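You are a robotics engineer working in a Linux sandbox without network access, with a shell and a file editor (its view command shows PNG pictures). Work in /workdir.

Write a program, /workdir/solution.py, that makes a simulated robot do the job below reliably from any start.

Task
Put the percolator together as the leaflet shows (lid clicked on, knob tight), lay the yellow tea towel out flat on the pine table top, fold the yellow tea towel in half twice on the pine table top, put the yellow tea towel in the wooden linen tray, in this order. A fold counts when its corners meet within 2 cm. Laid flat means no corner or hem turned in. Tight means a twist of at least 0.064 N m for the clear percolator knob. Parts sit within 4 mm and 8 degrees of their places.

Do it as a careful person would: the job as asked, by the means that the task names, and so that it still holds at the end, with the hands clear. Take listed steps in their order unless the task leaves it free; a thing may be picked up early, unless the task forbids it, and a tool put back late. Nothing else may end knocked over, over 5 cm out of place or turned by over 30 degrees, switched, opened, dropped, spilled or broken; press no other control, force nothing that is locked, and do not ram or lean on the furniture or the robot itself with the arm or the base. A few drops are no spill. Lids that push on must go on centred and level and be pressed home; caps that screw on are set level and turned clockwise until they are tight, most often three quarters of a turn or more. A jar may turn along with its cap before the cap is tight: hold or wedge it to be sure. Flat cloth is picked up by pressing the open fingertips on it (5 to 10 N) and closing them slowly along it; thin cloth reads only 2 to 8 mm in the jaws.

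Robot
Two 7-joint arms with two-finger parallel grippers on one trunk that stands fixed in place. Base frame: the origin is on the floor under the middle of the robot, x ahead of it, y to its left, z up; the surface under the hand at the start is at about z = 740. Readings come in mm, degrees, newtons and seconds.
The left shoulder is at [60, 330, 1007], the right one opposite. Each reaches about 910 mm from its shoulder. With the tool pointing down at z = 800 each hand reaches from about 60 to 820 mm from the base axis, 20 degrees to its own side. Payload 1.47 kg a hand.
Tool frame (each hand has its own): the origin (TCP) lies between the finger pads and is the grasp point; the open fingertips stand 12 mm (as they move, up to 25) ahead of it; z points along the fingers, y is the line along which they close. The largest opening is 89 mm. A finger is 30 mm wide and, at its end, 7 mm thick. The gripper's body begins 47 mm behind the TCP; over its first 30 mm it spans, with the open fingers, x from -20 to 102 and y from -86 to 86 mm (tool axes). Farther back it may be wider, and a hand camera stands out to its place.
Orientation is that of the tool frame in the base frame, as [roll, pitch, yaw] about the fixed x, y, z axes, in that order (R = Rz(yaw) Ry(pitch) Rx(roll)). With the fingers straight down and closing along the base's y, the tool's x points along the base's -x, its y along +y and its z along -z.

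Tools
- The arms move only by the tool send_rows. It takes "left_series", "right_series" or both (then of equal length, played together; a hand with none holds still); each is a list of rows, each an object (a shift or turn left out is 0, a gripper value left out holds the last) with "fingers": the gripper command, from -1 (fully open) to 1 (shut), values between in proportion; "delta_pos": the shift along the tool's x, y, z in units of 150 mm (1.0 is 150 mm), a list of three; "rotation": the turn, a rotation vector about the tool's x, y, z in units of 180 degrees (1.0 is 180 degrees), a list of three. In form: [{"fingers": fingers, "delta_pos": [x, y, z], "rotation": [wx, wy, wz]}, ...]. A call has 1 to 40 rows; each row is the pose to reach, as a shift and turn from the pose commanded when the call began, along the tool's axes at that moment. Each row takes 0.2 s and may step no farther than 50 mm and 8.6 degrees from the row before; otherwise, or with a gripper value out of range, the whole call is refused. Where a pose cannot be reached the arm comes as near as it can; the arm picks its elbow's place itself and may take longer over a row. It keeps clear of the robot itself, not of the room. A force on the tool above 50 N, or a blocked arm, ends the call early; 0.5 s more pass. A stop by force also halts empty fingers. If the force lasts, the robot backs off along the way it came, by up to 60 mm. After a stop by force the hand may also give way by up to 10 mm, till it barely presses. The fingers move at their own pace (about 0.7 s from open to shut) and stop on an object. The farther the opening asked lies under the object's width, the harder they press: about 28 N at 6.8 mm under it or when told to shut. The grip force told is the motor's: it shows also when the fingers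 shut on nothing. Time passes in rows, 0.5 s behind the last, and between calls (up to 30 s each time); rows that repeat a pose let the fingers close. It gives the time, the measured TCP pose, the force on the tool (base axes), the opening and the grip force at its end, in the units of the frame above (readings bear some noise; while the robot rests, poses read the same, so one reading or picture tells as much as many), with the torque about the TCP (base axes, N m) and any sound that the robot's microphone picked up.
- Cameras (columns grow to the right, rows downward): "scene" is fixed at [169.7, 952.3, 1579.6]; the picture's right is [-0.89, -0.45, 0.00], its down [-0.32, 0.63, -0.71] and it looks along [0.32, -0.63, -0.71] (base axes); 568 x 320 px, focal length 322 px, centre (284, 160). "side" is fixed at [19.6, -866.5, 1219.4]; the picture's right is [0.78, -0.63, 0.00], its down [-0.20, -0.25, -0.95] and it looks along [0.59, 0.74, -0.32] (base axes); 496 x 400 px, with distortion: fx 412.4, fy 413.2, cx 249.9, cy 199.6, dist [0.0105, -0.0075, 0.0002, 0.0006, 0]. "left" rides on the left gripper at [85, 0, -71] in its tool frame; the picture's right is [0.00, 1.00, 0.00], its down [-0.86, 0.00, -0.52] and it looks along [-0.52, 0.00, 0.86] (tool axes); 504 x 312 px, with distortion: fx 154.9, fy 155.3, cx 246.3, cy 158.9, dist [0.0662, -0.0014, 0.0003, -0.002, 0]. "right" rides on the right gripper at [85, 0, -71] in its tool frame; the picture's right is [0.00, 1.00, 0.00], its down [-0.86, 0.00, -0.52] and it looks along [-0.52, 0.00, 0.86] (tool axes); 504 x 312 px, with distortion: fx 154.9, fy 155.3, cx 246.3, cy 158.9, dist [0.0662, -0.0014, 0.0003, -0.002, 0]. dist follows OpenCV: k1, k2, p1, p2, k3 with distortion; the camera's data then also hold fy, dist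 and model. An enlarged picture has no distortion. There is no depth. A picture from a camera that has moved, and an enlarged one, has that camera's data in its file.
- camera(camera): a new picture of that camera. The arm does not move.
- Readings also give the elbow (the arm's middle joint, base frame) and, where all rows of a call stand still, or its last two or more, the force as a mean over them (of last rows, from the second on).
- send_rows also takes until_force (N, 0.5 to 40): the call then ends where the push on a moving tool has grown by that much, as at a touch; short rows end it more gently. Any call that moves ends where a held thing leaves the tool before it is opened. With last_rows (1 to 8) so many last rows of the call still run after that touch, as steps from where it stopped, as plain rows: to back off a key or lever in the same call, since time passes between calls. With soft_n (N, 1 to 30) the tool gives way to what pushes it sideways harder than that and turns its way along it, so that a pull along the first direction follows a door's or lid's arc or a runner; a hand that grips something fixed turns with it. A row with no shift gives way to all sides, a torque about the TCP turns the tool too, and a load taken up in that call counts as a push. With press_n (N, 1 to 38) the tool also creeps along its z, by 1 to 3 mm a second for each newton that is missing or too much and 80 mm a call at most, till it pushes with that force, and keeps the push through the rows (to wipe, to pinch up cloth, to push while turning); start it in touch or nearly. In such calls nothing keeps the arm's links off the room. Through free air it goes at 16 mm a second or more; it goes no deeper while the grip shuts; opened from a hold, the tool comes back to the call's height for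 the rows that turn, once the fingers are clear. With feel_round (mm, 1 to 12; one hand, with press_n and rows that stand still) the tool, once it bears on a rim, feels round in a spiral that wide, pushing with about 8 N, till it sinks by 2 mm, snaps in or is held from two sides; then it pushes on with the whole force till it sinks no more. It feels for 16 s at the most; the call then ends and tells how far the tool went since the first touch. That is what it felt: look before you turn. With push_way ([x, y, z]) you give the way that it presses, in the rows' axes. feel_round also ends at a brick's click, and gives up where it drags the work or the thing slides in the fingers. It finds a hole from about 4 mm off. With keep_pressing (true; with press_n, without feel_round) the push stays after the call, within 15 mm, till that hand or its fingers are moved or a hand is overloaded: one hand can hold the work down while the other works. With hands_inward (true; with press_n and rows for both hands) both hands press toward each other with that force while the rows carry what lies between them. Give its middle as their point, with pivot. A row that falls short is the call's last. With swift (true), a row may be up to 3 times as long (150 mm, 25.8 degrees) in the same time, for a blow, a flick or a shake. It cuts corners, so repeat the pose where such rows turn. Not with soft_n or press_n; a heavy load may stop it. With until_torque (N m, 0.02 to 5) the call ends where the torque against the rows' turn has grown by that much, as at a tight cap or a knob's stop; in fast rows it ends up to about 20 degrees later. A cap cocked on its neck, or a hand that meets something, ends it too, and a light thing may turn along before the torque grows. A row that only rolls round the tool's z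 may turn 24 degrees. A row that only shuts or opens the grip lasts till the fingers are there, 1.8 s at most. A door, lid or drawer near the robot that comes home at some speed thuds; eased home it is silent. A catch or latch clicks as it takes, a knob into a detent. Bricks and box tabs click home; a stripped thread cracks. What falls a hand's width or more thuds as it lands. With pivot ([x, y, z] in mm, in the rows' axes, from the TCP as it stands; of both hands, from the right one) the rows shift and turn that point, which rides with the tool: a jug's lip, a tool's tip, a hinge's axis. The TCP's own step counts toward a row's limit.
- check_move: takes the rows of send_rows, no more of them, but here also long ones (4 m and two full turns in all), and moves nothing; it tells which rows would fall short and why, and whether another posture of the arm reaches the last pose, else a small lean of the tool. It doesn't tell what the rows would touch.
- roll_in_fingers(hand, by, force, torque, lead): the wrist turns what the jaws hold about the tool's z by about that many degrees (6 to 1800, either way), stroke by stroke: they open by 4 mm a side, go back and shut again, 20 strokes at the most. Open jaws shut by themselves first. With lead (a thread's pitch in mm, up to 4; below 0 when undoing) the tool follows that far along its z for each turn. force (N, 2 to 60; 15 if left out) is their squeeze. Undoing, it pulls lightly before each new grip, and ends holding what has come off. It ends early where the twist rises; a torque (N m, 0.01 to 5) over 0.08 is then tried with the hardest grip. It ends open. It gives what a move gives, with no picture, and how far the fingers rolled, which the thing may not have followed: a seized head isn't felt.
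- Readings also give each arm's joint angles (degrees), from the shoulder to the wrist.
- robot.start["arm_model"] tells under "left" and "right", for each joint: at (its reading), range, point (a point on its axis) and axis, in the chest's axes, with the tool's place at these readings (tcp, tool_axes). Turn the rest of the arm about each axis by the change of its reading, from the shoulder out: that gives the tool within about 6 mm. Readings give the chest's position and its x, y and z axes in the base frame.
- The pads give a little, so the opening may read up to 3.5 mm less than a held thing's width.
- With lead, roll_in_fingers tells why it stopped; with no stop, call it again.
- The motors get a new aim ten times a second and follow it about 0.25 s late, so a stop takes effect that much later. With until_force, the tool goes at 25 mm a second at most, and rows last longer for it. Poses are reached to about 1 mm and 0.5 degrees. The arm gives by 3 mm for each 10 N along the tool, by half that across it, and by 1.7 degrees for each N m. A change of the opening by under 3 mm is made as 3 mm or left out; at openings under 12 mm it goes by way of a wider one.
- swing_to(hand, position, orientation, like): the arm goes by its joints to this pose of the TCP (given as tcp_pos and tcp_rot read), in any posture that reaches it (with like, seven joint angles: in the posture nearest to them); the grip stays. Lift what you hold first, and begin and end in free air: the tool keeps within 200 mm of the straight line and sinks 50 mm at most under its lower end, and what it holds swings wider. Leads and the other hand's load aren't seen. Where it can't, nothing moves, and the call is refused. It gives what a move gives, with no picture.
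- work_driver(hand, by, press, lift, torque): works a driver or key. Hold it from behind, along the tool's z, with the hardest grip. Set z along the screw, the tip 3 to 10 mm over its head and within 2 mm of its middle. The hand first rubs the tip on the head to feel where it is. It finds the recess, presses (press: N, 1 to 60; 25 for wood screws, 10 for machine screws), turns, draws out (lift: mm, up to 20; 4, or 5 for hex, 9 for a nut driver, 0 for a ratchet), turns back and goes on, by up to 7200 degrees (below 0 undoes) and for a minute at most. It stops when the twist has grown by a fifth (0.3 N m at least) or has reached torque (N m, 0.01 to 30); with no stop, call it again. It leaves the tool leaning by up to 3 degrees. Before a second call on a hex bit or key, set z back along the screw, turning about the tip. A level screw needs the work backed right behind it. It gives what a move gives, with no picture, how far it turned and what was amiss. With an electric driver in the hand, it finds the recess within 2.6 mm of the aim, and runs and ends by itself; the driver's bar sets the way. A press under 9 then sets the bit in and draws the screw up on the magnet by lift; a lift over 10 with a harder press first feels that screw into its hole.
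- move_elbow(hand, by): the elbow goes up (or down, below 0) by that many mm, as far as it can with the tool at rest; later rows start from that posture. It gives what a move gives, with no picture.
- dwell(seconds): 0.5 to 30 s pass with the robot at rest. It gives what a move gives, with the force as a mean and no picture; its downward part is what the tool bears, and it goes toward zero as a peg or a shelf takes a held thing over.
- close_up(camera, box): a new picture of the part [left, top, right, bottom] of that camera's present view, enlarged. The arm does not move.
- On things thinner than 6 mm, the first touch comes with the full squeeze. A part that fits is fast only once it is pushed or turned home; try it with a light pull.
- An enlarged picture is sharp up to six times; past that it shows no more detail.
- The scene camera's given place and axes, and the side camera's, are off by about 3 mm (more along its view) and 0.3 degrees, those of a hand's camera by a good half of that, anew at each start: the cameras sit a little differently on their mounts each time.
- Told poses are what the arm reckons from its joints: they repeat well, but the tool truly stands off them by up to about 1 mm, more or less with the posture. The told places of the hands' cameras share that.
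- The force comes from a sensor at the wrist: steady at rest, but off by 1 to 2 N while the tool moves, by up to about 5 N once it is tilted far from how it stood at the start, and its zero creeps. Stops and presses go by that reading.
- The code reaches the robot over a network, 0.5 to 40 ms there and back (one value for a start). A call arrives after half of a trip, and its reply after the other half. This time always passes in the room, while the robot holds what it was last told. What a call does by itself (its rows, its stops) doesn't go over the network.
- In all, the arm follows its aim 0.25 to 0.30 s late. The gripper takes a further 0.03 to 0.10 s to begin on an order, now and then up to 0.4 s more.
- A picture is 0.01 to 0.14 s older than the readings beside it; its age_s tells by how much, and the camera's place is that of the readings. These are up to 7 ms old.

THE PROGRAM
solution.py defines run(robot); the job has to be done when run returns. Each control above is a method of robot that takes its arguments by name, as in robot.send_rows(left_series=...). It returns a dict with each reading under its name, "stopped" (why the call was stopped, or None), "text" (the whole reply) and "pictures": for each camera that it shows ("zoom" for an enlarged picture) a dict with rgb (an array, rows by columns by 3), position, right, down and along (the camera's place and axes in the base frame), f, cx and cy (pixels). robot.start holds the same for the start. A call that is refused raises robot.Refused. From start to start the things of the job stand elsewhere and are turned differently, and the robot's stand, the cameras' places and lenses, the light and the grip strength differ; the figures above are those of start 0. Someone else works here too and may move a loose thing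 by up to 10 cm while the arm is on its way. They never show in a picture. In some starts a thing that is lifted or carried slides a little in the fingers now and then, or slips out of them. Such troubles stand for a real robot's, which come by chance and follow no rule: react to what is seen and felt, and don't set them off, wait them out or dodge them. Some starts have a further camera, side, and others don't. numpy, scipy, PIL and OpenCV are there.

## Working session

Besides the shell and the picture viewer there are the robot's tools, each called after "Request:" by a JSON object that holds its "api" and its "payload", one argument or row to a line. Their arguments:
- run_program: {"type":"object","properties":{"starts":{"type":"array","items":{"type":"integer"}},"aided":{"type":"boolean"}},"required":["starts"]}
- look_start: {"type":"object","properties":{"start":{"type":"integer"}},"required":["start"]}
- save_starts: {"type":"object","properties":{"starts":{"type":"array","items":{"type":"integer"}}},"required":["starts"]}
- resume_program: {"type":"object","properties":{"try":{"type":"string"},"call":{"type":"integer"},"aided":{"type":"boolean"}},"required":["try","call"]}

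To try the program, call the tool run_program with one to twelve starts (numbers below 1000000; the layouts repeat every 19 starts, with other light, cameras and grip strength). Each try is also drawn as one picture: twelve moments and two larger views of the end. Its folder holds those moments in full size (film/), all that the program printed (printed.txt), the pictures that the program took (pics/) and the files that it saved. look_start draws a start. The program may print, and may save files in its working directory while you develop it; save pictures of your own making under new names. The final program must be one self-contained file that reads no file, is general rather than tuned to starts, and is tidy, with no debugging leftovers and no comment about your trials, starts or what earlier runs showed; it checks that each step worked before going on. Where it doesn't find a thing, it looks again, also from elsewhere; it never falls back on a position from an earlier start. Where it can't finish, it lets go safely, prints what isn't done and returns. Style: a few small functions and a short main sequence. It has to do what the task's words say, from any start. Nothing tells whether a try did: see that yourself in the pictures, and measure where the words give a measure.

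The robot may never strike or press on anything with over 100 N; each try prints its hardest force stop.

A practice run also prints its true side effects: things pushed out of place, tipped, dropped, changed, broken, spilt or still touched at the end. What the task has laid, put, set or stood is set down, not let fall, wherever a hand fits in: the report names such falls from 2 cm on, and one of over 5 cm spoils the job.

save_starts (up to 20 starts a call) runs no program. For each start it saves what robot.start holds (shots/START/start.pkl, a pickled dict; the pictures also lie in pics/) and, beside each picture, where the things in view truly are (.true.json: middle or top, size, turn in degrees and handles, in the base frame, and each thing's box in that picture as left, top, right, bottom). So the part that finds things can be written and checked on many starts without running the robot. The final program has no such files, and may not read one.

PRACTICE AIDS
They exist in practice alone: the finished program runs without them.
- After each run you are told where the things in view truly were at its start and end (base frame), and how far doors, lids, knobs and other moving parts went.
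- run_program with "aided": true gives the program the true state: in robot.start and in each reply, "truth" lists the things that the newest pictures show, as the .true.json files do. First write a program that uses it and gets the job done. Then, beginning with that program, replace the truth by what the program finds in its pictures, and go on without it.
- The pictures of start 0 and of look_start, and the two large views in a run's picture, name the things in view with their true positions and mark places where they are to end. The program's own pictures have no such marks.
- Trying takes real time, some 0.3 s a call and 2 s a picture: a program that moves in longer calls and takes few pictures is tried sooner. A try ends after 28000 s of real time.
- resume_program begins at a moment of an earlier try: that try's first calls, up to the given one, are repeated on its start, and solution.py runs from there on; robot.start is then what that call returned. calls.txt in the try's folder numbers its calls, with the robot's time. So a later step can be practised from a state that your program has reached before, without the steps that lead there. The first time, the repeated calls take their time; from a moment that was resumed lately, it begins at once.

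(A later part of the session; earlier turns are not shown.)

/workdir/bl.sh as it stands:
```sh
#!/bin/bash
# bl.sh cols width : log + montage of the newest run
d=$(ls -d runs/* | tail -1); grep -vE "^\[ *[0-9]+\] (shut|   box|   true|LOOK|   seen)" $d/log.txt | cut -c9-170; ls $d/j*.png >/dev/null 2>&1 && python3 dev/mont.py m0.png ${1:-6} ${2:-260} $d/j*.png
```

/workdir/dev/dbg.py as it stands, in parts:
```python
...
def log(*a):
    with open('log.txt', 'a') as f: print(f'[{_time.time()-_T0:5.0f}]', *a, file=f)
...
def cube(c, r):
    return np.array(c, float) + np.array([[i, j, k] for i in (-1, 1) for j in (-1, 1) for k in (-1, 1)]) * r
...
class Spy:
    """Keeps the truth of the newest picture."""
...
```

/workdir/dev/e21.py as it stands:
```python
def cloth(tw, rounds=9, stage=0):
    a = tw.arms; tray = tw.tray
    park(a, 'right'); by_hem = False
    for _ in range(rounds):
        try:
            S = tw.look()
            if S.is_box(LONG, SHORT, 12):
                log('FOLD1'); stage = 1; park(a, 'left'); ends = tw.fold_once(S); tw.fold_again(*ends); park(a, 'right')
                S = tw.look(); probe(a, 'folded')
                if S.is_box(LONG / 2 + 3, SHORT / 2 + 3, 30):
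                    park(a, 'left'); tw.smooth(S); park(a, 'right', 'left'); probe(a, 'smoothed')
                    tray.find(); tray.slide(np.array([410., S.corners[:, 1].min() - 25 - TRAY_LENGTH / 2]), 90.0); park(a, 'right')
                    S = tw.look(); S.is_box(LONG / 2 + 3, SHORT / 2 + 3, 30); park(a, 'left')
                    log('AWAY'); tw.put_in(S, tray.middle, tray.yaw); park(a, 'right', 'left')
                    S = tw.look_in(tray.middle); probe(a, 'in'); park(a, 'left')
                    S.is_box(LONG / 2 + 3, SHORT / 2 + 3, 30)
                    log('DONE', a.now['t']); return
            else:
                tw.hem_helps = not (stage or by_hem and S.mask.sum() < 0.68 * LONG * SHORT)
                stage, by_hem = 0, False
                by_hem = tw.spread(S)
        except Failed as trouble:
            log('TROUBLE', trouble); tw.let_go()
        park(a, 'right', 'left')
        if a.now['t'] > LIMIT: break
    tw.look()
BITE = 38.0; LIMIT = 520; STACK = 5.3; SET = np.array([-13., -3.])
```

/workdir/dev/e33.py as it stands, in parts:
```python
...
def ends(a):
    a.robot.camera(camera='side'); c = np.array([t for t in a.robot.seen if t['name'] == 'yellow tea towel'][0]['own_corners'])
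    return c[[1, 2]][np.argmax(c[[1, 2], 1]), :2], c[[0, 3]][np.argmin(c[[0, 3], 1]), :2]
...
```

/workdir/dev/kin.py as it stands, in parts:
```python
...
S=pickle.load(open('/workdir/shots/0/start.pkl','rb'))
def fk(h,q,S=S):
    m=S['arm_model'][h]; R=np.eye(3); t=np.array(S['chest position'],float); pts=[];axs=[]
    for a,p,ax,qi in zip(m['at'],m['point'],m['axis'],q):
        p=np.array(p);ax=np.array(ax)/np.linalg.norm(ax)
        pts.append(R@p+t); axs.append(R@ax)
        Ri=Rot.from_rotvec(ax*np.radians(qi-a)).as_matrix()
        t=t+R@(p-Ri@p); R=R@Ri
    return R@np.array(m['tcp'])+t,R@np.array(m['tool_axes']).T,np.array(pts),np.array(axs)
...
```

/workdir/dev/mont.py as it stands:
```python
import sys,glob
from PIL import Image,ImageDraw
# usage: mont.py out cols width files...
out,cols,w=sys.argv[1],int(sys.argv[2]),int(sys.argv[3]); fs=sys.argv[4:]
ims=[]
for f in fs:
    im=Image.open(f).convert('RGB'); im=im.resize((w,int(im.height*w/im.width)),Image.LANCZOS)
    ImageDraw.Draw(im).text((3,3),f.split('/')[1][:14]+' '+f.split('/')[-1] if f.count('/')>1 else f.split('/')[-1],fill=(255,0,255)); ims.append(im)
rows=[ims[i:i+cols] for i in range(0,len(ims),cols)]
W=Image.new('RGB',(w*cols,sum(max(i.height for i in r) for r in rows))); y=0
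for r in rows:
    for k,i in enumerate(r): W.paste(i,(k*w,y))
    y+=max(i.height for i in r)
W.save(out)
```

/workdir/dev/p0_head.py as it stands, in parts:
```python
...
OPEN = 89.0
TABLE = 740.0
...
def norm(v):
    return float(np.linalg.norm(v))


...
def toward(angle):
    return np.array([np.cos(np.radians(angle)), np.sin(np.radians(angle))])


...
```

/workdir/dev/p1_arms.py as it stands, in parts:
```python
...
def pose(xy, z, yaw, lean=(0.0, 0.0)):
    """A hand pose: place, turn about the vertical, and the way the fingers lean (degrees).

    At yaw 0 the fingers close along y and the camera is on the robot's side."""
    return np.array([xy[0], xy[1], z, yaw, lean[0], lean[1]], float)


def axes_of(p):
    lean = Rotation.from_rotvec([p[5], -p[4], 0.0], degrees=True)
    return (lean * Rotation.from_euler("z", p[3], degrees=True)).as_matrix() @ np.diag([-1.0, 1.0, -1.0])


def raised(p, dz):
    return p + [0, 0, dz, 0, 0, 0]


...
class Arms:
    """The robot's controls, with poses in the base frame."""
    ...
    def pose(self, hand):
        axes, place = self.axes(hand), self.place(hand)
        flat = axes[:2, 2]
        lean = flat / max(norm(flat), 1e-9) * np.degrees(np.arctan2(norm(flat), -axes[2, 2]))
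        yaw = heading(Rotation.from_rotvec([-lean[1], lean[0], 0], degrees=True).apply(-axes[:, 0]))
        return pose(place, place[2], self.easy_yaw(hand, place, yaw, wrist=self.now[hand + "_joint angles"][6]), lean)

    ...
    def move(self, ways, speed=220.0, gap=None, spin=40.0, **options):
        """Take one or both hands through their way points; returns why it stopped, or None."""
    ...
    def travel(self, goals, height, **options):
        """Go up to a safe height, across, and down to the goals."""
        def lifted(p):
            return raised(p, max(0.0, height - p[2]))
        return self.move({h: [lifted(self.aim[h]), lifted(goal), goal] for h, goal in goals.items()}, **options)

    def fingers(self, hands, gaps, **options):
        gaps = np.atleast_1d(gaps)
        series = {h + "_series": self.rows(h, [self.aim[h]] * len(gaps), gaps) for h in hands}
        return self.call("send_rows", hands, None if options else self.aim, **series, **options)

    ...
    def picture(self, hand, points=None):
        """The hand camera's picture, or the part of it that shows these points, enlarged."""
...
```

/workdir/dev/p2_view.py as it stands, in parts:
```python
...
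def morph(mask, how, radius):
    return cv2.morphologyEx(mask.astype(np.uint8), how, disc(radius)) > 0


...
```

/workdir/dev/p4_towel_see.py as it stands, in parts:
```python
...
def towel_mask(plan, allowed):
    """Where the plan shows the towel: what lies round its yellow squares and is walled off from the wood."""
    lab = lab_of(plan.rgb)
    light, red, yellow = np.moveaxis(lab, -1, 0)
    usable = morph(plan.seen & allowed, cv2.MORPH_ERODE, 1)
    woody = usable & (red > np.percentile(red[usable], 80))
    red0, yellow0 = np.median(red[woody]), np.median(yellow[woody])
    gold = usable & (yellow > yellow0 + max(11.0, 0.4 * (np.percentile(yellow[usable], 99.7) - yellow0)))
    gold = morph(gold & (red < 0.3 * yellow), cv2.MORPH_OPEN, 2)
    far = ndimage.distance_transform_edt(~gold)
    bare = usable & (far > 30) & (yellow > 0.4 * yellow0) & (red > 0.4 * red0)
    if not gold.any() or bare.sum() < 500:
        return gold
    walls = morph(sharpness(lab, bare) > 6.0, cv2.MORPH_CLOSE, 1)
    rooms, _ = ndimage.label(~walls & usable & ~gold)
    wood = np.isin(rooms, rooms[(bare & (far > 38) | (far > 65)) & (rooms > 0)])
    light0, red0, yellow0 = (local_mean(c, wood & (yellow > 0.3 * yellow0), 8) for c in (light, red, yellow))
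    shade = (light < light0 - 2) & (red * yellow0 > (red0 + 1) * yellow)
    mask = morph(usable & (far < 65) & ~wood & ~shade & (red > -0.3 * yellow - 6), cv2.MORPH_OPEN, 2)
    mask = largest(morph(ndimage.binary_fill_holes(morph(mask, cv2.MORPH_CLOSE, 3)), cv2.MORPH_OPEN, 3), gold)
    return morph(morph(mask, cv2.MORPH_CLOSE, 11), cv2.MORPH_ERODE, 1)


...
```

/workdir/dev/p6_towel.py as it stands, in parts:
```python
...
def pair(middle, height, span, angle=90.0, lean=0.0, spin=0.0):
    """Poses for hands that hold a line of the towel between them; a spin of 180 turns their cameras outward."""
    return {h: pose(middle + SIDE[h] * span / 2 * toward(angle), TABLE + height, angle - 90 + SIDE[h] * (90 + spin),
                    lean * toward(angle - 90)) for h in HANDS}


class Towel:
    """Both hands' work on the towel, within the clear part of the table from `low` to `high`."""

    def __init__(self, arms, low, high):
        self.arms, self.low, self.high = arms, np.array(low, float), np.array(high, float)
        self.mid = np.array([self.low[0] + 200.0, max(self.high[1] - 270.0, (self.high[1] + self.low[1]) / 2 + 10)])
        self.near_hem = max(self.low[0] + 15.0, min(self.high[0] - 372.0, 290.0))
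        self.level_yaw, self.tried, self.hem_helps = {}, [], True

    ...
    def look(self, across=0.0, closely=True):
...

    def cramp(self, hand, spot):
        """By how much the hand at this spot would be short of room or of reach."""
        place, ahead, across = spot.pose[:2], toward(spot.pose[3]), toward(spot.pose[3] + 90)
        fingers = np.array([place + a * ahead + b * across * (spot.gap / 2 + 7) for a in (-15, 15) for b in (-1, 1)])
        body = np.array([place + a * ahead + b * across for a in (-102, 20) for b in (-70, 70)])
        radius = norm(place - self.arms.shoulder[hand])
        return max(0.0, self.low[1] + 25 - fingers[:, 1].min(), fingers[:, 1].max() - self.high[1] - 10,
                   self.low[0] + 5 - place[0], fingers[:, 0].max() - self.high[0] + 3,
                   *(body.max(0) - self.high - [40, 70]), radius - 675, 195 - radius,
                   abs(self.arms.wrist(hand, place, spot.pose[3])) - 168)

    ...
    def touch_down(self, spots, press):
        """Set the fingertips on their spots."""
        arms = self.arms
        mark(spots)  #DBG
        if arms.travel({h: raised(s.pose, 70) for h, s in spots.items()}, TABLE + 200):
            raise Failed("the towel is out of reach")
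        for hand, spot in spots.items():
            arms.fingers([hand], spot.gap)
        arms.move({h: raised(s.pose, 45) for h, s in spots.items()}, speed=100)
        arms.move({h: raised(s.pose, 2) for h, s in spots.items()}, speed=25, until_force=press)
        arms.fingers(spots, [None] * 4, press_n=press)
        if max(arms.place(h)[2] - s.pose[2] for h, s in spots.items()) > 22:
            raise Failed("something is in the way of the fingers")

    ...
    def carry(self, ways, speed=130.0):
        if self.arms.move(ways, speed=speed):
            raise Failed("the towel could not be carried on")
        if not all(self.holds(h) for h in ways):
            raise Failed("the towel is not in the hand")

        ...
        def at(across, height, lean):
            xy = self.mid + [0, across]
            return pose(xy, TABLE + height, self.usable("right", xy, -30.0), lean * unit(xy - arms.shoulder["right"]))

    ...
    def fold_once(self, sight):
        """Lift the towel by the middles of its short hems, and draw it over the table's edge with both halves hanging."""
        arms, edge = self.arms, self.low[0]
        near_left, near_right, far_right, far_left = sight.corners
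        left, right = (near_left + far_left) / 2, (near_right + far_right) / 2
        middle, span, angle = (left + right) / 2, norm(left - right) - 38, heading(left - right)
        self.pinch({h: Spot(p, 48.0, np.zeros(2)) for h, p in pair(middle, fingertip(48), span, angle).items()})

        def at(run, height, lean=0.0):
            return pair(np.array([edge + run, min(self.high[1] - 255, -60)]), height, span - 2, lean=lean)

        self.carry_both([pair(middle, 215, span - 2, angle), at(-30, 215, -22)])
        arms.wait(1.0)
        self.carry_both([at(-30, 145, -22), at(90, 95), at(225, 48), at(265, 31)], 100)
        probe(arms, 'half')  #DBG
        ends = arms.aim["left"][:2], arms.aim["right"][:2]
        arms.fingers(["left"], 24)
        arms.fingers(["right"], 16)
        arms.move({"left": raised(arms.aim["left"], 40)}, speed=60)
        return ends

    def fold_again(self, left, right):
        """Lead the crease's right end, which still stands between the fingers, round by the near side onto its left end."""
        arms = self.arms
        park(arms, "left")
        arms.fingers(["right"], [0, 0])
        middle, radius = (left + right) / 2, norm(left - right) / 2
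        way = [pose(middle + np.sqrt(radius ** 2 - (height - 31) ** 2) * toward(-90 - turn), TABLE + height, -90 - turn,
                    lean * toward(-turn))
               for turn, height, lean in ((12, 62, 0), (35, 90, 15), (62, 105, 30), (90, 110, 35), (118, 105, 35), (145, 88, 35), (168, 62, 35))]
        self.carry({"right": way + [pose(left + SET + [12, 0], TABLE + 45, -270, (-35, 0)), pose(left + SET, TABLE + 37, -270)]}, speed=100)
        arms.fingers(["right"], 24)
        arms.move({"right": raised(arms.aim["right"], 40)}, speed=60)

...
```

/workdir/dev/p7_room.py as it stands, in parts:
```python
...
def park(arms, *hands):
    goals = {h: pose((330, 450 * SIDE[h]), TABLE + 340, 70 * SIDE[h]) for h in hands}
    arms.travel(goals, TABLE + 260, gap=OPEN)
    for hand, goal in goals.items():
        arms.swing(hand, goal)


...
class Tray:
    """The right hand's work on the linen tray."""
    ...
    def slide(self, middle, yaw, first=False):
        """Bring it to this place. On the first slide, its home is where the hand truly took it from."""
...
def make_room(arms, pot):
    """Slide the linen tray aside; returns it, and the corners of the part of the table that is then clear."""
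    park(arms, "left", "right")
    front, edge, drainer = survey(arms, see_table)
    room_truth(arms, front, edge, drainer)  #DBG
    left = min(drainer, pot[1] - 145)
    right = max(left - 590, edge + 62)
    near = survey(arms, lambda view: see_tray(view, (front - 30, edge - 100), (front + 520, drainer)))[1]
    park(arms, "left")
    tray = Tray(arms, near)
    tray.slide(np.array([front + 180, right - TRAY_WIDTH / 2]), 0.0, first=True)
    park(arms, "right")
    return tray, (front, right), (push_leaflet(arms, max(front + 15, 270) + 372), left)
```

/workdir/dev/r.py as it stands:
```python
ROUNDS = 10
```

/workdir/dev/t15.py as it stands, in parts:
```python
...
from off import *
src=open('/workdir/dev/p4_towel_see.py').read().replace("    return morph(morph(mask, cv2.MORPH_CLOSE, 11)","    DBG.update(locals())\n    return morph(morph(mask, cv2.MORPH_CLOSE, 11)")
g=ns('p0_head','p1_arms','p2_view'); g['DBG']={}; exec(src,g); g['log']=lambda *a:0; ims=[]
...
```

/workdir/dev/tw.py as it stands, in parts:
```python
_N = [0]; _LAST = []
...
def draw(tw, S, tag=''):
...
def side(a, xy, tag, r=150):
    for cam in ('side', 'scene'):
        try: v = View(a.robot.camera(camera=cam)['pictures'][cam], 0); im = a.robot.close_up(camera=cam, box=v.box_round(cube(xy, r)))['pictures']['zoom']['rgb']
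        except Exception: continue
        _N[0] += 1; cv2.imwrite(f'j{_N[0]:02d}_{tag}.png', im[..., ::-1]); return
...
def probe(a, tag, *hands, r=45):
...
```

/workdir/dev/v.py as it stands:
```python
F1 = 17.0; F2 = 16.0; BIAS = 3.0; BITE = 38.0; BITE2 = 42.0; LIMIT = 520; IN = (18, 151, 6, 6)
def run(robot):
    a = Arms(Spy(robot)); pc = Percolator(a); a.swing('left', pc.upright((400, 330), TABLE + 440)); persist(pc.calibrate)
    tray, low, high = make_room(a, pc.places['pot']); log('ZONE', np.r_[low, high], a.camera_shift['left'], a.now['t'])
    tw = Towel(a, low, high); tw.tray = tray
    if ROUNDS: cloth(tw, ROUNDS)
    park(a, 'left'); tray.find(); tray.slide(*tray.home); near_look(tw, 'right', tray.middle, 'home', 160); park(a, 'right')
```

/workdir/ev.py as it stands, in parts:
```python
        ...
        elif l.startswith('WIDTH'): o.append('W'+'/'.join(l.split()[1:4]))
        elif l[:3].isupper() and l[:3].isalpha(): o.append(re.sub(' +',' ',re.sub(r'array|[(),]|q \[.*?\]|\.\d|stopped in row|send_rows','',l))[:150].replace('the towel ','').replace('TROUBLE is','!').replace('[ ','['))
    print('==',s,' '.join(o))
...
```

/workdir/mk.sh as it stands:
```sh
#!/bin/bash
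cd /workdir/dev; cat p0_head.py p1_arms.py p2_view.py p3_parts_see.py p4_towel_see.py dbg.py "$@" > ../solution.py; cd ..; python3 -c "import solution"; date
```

View /workdir/m0.png

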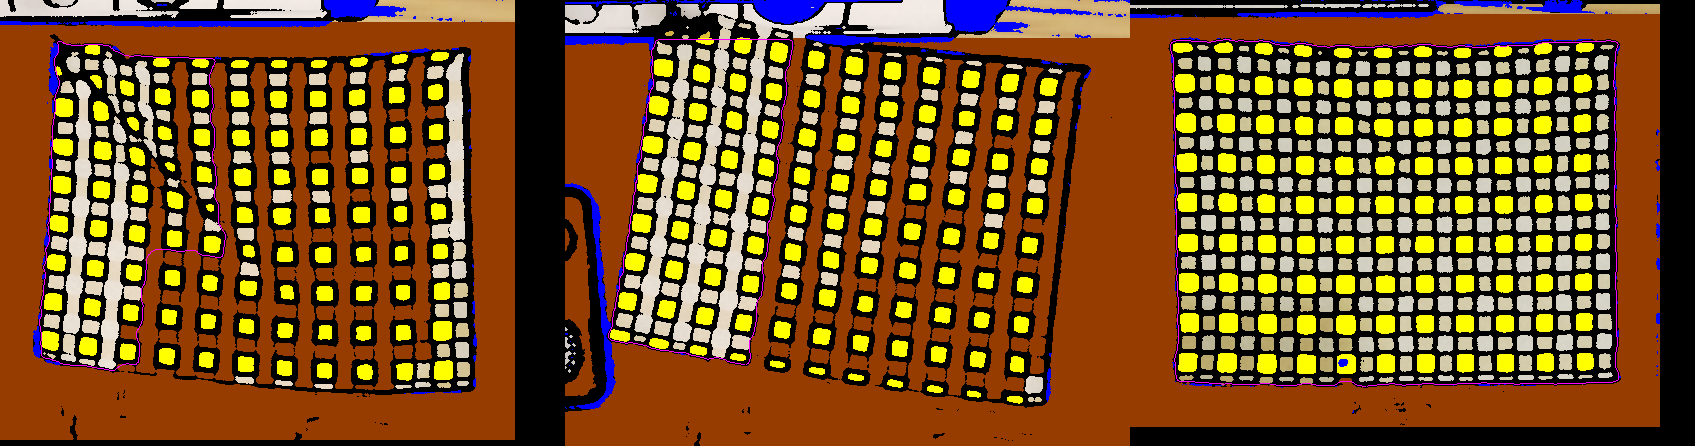

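```bash
cd /workdir && python3 - <<'EOF'
s=open('dev/p4_towel_see.py').read()
s=s.replace("ndimage.label(~walls & usable & ~gold)","ndimage.label(~walls & usable & ~morph(gold, cv2.MORPH_CLOSE, 17))")
open('dev/p4_towel_see.py','w').write(s)
EOF
python3 dev/t10.py 'runs/04[047]_*/q*.npz runs/075_*/q*.npz'
python3 - <<'EOF'
import glob,numpy as np,sys
sys.path.insert(0,'dev')
for f in sorted(glob.glob('runs/04[047]_*/q*.npz')+glob.glob('runs/075_*/q*.npz')):
    c=np.load(f)['true']
    if len(c)!=4: continue
    d=np.sort(np.linalg.norm(c[:,None,:2]-c[None,:,:2],axis=2),1)
    if d[:,1].min()>315 and d[:,2].min()>405:
        c=c[np.argsort([(np.degrees(np.arctan2(*(p-c.mean(0))[1::-1]))-90)%360 for p in c])]
        print(f[5:8],f.split('start')[1][:-5].replace('/q',':'),(c[:,2]-741).astype(int).tolist(),end=' | ')
from kin import *
m=S['arm_model']['right']; print(); print(np.array(m['point']).round(0).tolist(), m['tcp'], m['at'], m['range'])
EOF
```

```text
263 fail [] out>9 2 of 915 median near -0.4 spikes 71
040 12:05 [0, 0, 15, 10] | 040 14:05 [0, 7, 10, 0] | 040 4:06 [11, 2, 16, 11] | 040 4:07 [1, 2, 13, 1] | 040 4:08 [3, 0, 8, 12] | 040 9:05 [10, 0, 15, 14] | 047 0:04 [0, 0, 9, 10] | 047 1:05 [0, 0, 12, 13] | 047 13:06 [0, 5, 11, 9] | 047 13:07 [0, 5, 11, 9] | 047 13:08 [0, 5, 11, 9] | 047 13:09 [0, 5, 11, 9] | 047 13:10 [0, 5, 11, 9] | 047 13:11 [0, 5, 11, 9] | 047 13:12 [0, 5, 11, 9] | 047 13:13 [0, 5, 11, 9] | 047 16:05 [8, 6, 4, 9] | 047 2:06 [8, 0, 3, 0] | 047 5:05 [0, 0, 5, 12] | 047 6:05 [0, 0, 0, 9] | 075 0:05 [0, 0, 0, 11] | 075 0:10 [0, 3, 0, 0] | 075 12:04 [0, 0, 12, 16] | 075 13:04 [0, 1, 2, 15] | 075 13:05 [0, 4, 15, 16] | 075 14:05 [0, 0, 15, 10] | 075 15:04 [0, 10, 12, 17] | 075 4:05 [8, 0, 19, 7] | 075 5:05 [0, 0, 12, 13] | 
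[[60.0, -330.0, 0.0], [60.0, -330.0, 0.0], [76.0, -323.0, 292.0], [118.0, -292.0, 289.0], [400.0, -83.0, 271.0], [400.0, -83.0, 271.0], [461.0, -37.0, 174.0]] [460.9, -37.4, 24.1] [24.34, 3.47, 12.18, 102.37, -0.77, 74.26, -143.35] [[-175.0, 175.0], [-116.0, 118.0], [-175.0, 175.0], [-3.0, 181.0], [-175.0, 175.0], [-95.0, 178.0], [-175.0, 175.0]]
```

```bash
cd /workdir && ls runs/04[123]*/j*.png; cat dev/e23.py | head -30; python3 dev/mont.py m0.png 5 340 runs/04[23]*/j*.png
```

```text
runs/043_start15/j01_first.png
runs/043_start15/j02_g0.png
runs/043_start15/j03_g1.png
runs/043_start15/j04_g2.png
BITE = 38.0; F1 = 17.0
def fold1(self, sight):
    a = self.arms
    near_left, near_right, far_right, far_left = sight.corners; log('corners', sight.corners.ravel())
    across = unit(far_right - far_left)
    starts = {"left": far_left + 17 * across, "right": far_right - 17 * across}
    ends = {"left": near_left + 17 * across, "right": near_right - 17 * across}
    way = unit(near_left + near_right - far_left - far_right)
    spots = {h: self.facing(h, edge_spot(starts[h], heading(way), BITE), -90 * SIDE[h]) for h in HANDS}
    self.touch_down(spots, 7); probe(a, 'down', *HANDS)
    a.work_fingers({h: (s.gap, 0.0, s.shift) for h, s in spots.items()}, 7); probe(a, 'shut', *HANDS)
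    def at(hand, run, height, lean):
        place = starts[hand] + run / SHORT * (ends[hand] - starts[hand])
        return pose(place - 25 * np.radians(lean) * way, TABLE + 25 + height, spots[hand].pose[3], lean * way)
    for k, st in enumerate(((BITE + 34, 36, 0), (SHORT / 2, SHORT / 2 - BITE - 5, 0), (SHORT - BITE - 31, 38, 15), (SHORT - BITE + F1, 9, 15))):
        a.move({h: at(h, *st) for h in HANDS}, speed=80); probe(a, f'st{k}', *(HANDS if k in (0, 3) else ()))
    a.fingers(HANDS, 21.0); probe(a, 'open', *HANDS)
    a.move({h: shifted(a.aim[h], 42 * way) for h in HANDS}, speed=80); probe(a, 'stroke', *HANDS)
    a.move({h: raised(a.aim[h], 70) for h in HANDS}, speed=80); probe(a, 'up')
def run(robot):
    a = Arms(Spy(robot)); a.camera_shift['left'] = np.array([-2., -0.8, 1.8]); tw = Towel(a, (214, -458), (632, 132))
    fold1(tw, tw.look())
```

View /workdir/m0.png

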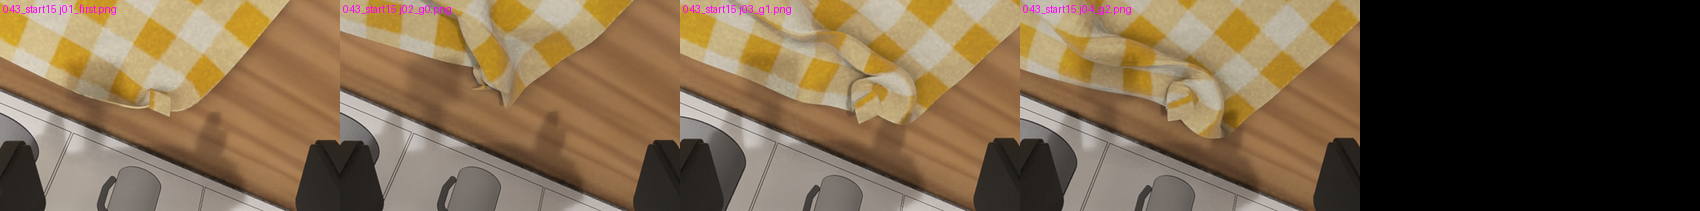

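```bash
cd /workdir && grep -n "close_up" runs/075_start5/calls.txt | head -22 | cut -c1-60 | tr '\n' ';'; grep -E "LOOK5|TRAY" runs/075_start5/log.txt | head -5; grep -B1 LOOK5 runs/075_start5/log.txt | head -1; python3 - <<'EOF'
import sys; sys.path.insert(0,'dev')
from kin import *
# reach of the wrist centre (joint 6 point) and where it sits in the tool frame
for q in ([0,0,0,90,0,90,0],[0,0,0,90,0,45,90]):
    t,R,p,ax=fk('right',q); print((R.T@(p[5]-t)).round(0),(R.T@(p[6]-t)).round(0))
print(max((np.linalg.norm(fk('right',[0,0,0,k,0,90,0])[2][5]-[60,-330,1007]),k) for k in range(0,60)))
EOF
```

```text
5:5 4.6 s close_up;7:7 4.6 s close_up;10:10 7.8 s close_up;13:13 13.6 s close_up;16:16 19.4 s close_up;22:22 33.0 s close_up;26:26 34.4 s close_up;31:31 43.8 s close_up;40:40 59.3 s close_up;45:45 69.4 s close_up;58:58 95.3 s close_up;63:63 99.1 s close_up;65:65 99.4 s close_up;80:80 132.4 s close_up;99:99 174.0 s close_up;101:101 174.3 s close_up;121:121 219.9 s close_up;123:123 220.2 s close_up;143:143 263.7 s close_up;145:145 264.0 s close_up;181:181 334.5 s close_up;183:183 334.8 s close_up;[   35] TRAY 0.58 [ 438. -234.] -4.0 [2. 2. 0.]
[   49] TRAY 0.53 [ 390.  -422.5] 0.0 [-4.   0.5  0. ]
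[  377] LOOK5  area 1.013 hems [1.17, 1.14]
[  911] TRAY 0.53 [ 390.  -420.5] 0.0 [-4.   2.5  0. ]
[  925] TRAY 0.6 [ 450. -234.] -5.0 [ 9.  0. -1.]
[  377]    true [[272, -204, 741], [280, 231, 741], [607, 227, 754], [603, -204, 753]] open 1.0 top 755.0
[ -76.    0. -247.] [   0.    0. -150.]
[   0.   76. -247.] [   0.    0. -150.]
(np.float64(648.8635767661989), 23)
```

```bash
cd /workdir && cat > dev/e48.py <<'EOF'
def run(robot):
    a = Arms(Spy(robot)); tw = Towel(a, (216, -310), (644, 280)); park(a, 'left'); h = 'right'
    def shot(tag):
        probe(a, tag); c = np.array([t for t in a.robot.seen if t['name'] == 'yellow tea towel'][0]['own_corners']); c = c[np.argmax(c[:, 0] - c[:, 1])]
        for p in (pose(c[:2] + [-20, -65], TABLE + 32, -270), ):
            a.travel({h: p}, TABLE + 100, gap=OPEN); v = a.picture(h, cube(np.r_[c[:2] + [-25, 20], 748], 32)); _N[0] += 1; cv2.imwrite(f'j{_N[0]:02d}_{tag}.png', v.rgb[..., ::-1])
        side(a, np.r_[c[:2] + [-25, 20], 748], tag, 35)
        return c[:2]
    def press(xy, f, n=8):
        a.travel({h: pose(xy, TABLE + 60, -135)}, TABLE + 80, gap=0); a.move({h: pose(xy, TABLE + 26, -135)}, speed=25, until_force=f); a.fingers([h], [None] * n, press_n=f)
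    c = shot('flat')
    press(c + [-10, 10], 15); a.move({h: raised(a.aim[h], 50)}, speed=60); c = shot('tip')
    press(c + [-35, 25], 15); a.move({h: raised(a.aim[h], 50)}, speed=60); c = shot('behind')
EOF
./mk.sh p6_towel.py p7_room.py tw.py e21.py e48.py
```

```text
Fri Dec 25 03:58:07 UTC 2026
```

Request:
{"api": "resume_program", "payload": {
  "try": "075_start5",
  "call": 145,
  "aided": true
}}

```text
start 5: the program ran to its end; ended at 307 s after 29 calls; force stops 0; side effects: linen box was pushed out of place; picture: runs/076_start5/film.png
truly, at the start (base frame, mm): percolator pot middle [557.0, 432.0, 802.0], turned 156.0 degrees; pump stem middle [402.0, 332.0, 808.0], turned -88.0 degrees; grounds basket middle [396.0, 425.0, 764.0], turned -88.0 degrees; spreader plate middle [291.0, 343.0, 750.0], turned -88.0 degrees; percolator lid middle [291.0, 468.0, 756.0], turned -88.0 degrees; clear percolator knob middle [395.0, 514.0, 758.0], turned -88.0 degrees; yellow tea towel middle [452.0, 87.0, 769.0], its own corners [[370.0, 15.0, 741.0], [440.0, 128.0, 741.0], [395.0, 168.0, 741.0], [536.0, 1.0, 741.0]], 19% lying open; pine table top top [620.0, 98.0, 740.0], turned 90.0 degrees; linen box top [436.0, -236.0, 746.0], turned -94.0 degrees; percolator leaflet middle [714.0, 105.0, 873.0], turned -89.0 degrees; draining tray middle [341.0, 420.0, 746.0], turned -88.0 degrees; wooden linen tray middle [436.0, -236.0, 762.0], turned -94.0 degrees; swivel spout middle [650.0, 655.0, 792.0], turned -90.0 degrees
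truly, at the end (base frame, mm): percolator pot middle [557.0, 432.0, 802.0], turned 156.0 degrees; pump stem middle [402.0, 332.0, 808.0], turned -88.0 degrees; grounds basket middle [396.0, 425.0, 764.0], turned -88.0 degrees; spreader plate middle [291.0, 343.0, 750.0], turned -88.0 degrees; percolator lid middle [291.0, 468.0, 756.0], turned -88.0 degrees; clear percolator knob middle [395.0, 514.0, 758.0], turned -88.0 degrees; yellow tea towel middle [442.0, 13.0, 741.0], its own corners [[272.0, -204.0, 741.0], [280.0, 231.0, 741.0], [607.0, 227.0, 754.0], [605.0, -205.0, 750.0]], 100% lying open; pine table top top [620.0, 98.0, 740.0], turned 90.0 degrees; linen box top [394.0, -423.0, 746.0], turned -90.0 degrees; wooden linen tray middle [394.0, -423.0, 762.0], turned -90.0 degrees; draining tray middle [341.0, 420.0, 746.0], turned -88.0 degrees; moving label middle [605.0, -615.0, 815.0], turned -90.0 degrees; label feeder middle [631.0, -615.0, 777.0], turned -90.0 degrees; pod tower leaflet middle [929.0, -127.0, 873.0], turned -90.0 degrees; nutmeg tin middle [465.0, -635.0, 778.0], turned -84.0 degrees; percolator leaflet middle [736.0, 104.0, 873.0], turned -90.0 degrees
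```

```bash
cd /workdir && ./bl.sh 4 440
```

```text
P flat     <546> 272,-204,741  280,231,741   607,227,754   603,-204,753  |
P tip      <546> 272,-204,741  280,231,741   607,227,754   605,-205,749  |
P behind   <546> 272,-204,741  280,231,741   607,227,754   605,-205,750  |
```

View /workdir/m0.png

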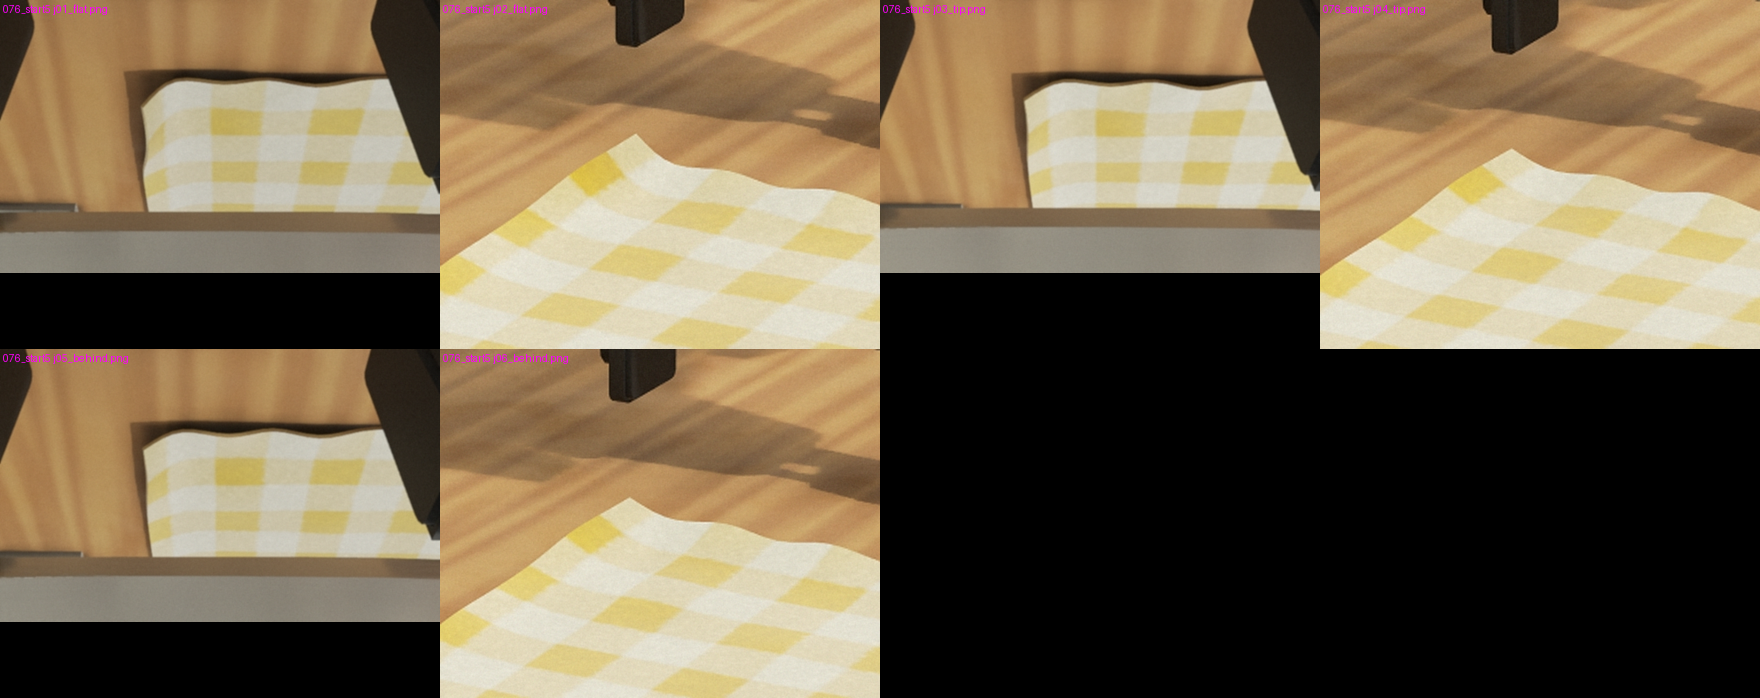

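```bash
cd /workdir && python3 - <<'EOF'
s=open('dev/p6_towel.py').read()
a=s.index("        way = [pose(middle + np.sqrt(radius"); b=s.index("        arms.fingers([\"right\"], 24)\n        arms.move({\"right\": raised(arms.aim[\"right\"], 40)}")
s=s[:a]+'''        stations = [(middle + np.sqrt(radius ** 2 - (height - 31) ** 2) * toward(-90 - turn), height, turn)
                    for turn, height in ((12, 62), (35, 90), (62, 105), (90, 110), (118, 105), (145, 88), (168, 62))]
        way = [leaning(arms, xy, height, turn) for xy, height, turn in stations + [(left + SET + [12, 0], 45, 180)]]
        log('LEAN', *[round(norm(p[4:])) for p in way[-3:]])  #DBG
        self.carry({"right": way + [pose(left + SET, TABLE + 37, -270)]}, speed=100)
'''+s[b:]
s=s.replace('''class Towel:''','''def leaning(arms, xy, height, turn):
    """A pose on the second fold's arc, with the fingers pointing along the cloth as far as the reach allows."""
    poses = [pose(xy, TABLE + height, -90 - turn, lean * toward(-turn)) for lean in np.linspace(min(35, turn / 2), 0, 15)]
    return next((p for p in poses if norm(p[:2] - 247 * axes_of(p)[:2, 2] - arms.shoulder["right"]) < 693), poses[-1])


class Towel:''')
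s=s.replace("return pair(np.array([edge + run, min(self.high[1] - 255, -60)]), height, span - 2, lean=lean)","return pair(np.array([edge + run, across]), height, span - 2, lean=lean)")
s=s.replace("        def at(run, height, lean=0.0):\n            return pair(np.array([edge + run, across])","        across, last = max(min(self.high[1] - 255, -125), self.low[1] + 228), max(475 - edge, 230)\n\n        def at(run, height, lean=0.0):\n            return pair(np.array([edge + run, across])")
s=s.replace("at(225, 48), at(265, 31)]","at(last - 40, 48), at(last, 31)]")
s=s.replace("""        arms = self.arms
        park(arms, "left")
        arms.fingers(["right"], [0, 0])""","""        arms = self.arms
        self.corner_look(left - [150, -19], 'half')
        park(arms, "left")
        arms.fingers(["right"], [0, 0])""")
s=s.replace("    def cramp(self, hand, spot):",'''    def corner_look(self, corner, tag=''):
        """The loose corners' surroundings, seen closely from straight above."""
        self.arms.travel({"left": pose(corner + [70, -25], TABLE + 190, 0.0)}, TABLE + 190, gap=OPEN)
        sight = self.sight(np.floor(corner - [50, 170]), np.floor(corner + [130, 60]))
        draw(self, sight, tag)  #DBG
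        return sight

    def cramp(self, hand, spot):''')
open('dev/p6_towel.py','w').write(s)
s=open('dev/p7_room.py').read()
s=s.replace("right = max(left - 590, edge + 62)","right = max(min(left - 590, -355), edge + 62)")
open('dev/p7_room.py','w').write(s)
s=open('dev/e21.py').read()
s=s.replace("S = tw.look(); probe(a, 'folded')","tw.corner_look(ends[0] - [150, -19], 'folded'); S = tw.look(); probe(a, 'folded')")
s=s.replace("park(a, 'right', 'left'); probe(a, 'smoothed')","park(a, 'right'); tw.corner_look(ends[0] - [150, -19], 'smoothed'); park(a, 'left'); probe(a, 'smoothed')")
s=s.replace("LIMIT = 520","LIMIT = 400")
open('dev/e21.py','w').write(s)
s=open('ev.py').read()
s=s.replace("        elif l[:3].isupper()","        elif l.startswith('LIFT'): o.append(l)\n        elif l[:3].isupper()")
open('ev.py','w').write(s)
EOF
cat > dev/e49.py <<'EOF'
def run(robot):
    a = Arms(Spy(robot)); tw = Towel(a, (216, -337), (644, 280))
    park(a, 'left'); tray = tw.tray = Tray(a, np.array([392., -423.])); tray.home = np.array([436., -236.]), -4.0; tray.slide(np.array([396., -450.]), 0.0)
    cloth(tw, 1)
EOF
./mk.sh p6_towel.py p7_room.py tw.py e21.py e49.py
```

```text
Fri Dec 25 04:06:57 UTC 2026
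```

Request:
{"api": "resume_program", "payload": {
  "try": "075_start5",
  "call": 145,
  "aided": true
}}

```text
start 5: the program ran to its end; ended at 499 s after 122 calls; force stops 0; side effects: linen box was pushed out of place; picture: runs/077_start5/film.png
truly, at the start (base frame, mm): percolator pot middle [557.0, 432.0, 802.0], turned 156.0 degrees; pump stem middle [402.0, 332.0, 808.0], turned -88.0 degrees; grounds basket middle [396.0, 425.0, 764.0], turned -88.0 degrees; spreader plate middle [291.0, 343.0, 750.0], turned -88.0 degrees; percolator lid middle [291.0, 468.0, 756.0], turned -88.0 degrees; clear percolator knob middle [395.0, 514.0, 758.0], turned -88.0 degrees; yellow tea towel middle [452.0, 87.0, 769.0], its own corners [[370.0, 15.0, 741.0], [440.0, 128.0, 741.0], [395.0, 168.0, 741.0], [536.0, 1.0, 741.0]], 19% lying open; pine table top top [620.0, 98.0, 740.0], turned 90.0 degrees; linen box top [436.0, -236.0, 746.0], turned -94.0 degrees; percolator leaflet middle [714.0, 105.0, 873.0], turned -89.0 degrees; draining tray middle [341.0, 420.0, 746.0], turned -88.0 degrees; wooden linen tray middle [436.0, -236.0, 762.0], turned -94.0 degrees; swivel spout middle [650.0, 655.0, 792.0], turned -90.0 degrees
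truly, at the end (base frame, mm): percolator pot middle [557.0, 432.0, 802.0], turned 156.0 degrees; pump stem middle [402.0, 332.0, 808.0], turned -88.0 degrees; grounds basket middle [396.0, 425.0, 764.0], turned -88.0 degrees; spreader plate middle [291.0, 343.0, 750.0], turned -88.0 degrees; percolator lid middle [291.0, 468.0, 756.0], turned -88.0 degrees; clear percolator knob middle [395.0, 514.0, 758.0], turned -88.0 degrees; yellow tea towel middle [402.0, -267.0, 749.0], its own corners [[314.0, -174.0, 759.0], [316.0, -170.0, 748.0], [317.0, -169.0, 747.0], [317.0, -176.0, 762.0]], 26% lying open; pine table top top [620.0, 98.0, 740.0], turned 90.0 degrees; linen box top [410.0, -272.0, 746.0], turned 0.0 degrees; draining tray middle [341.0, 420.0, 746.0], turned -88.0 degrees; ginger tin middle [385.0, -635.0, 778.0], turned -95.0 degrees; nutmeg tin middle [465.0, -635.0, 778.0], turned -84.0 degrees; wooden linen tray middle [410.0, -272.0, 762.0], turned 0.0 degrees; paprika tin middle [390.0, -730.0, 778.0], turned -86.0 degrees; moving label middle [605.0, -615.0, 815.0], turned -90.0 degrees; oregano tin middle [470.0, -730.0, 778.0], turned -93.0 degrees
```

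```bash
cd /workdir && ./ev.py 077 270; cat runs/077*/printed.txt | tail -5
```

```text
== 5 |1  1.012 [1.14 1.11] <0 [2 -0 1 0] 1 6 4> FOLD1 l2.5 r2.5 half{0,-5 -1,-2} |2 half 0.157 LEAN 35 35 32 |3 folded 0.162 |4  0.262 folded<24>{2,-3,2 -4,-7,11 -9,-19,12} <3 [0 -3 -4 7] 2 6 8> |5 smoothed 0.166 smoothed<17>{1,-1,2 -5,-3,9 -9,-7,12} |6  0.262 <3 [-0 -3 -1 7] 2 6 7> AWAY LIFT 6.5 7.6 |7  0.254 in<17>{-1,-1,1 -3,-5,12 0,-7,15} <3 [2 -5 -1 -3] 7 4 8> DONE 499
```

View /workdir/m0.png

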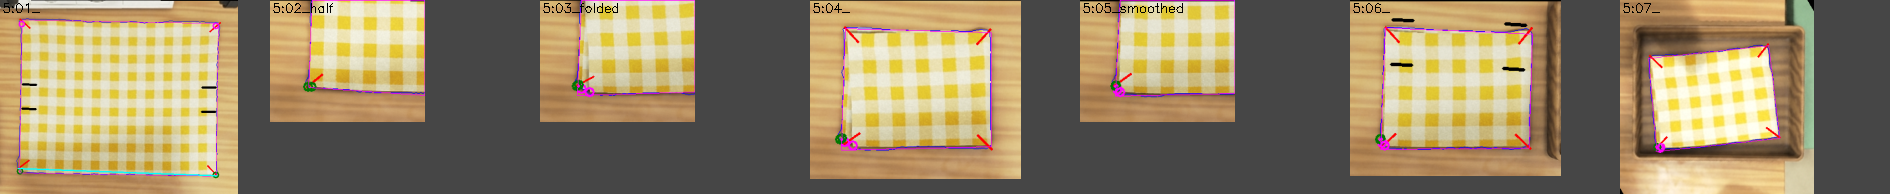

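```bash
cd /workdir && sed -i 's/SET = np.array(\[-13., -3.\])/SET = np.array([-11., 0.])/' dev/e21.py && ./mk.sh p5_percolator.py p6_towel.py p7_room.py tw.py e21.py v.py r.py
```

```text
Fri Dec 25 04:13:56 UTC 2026
```

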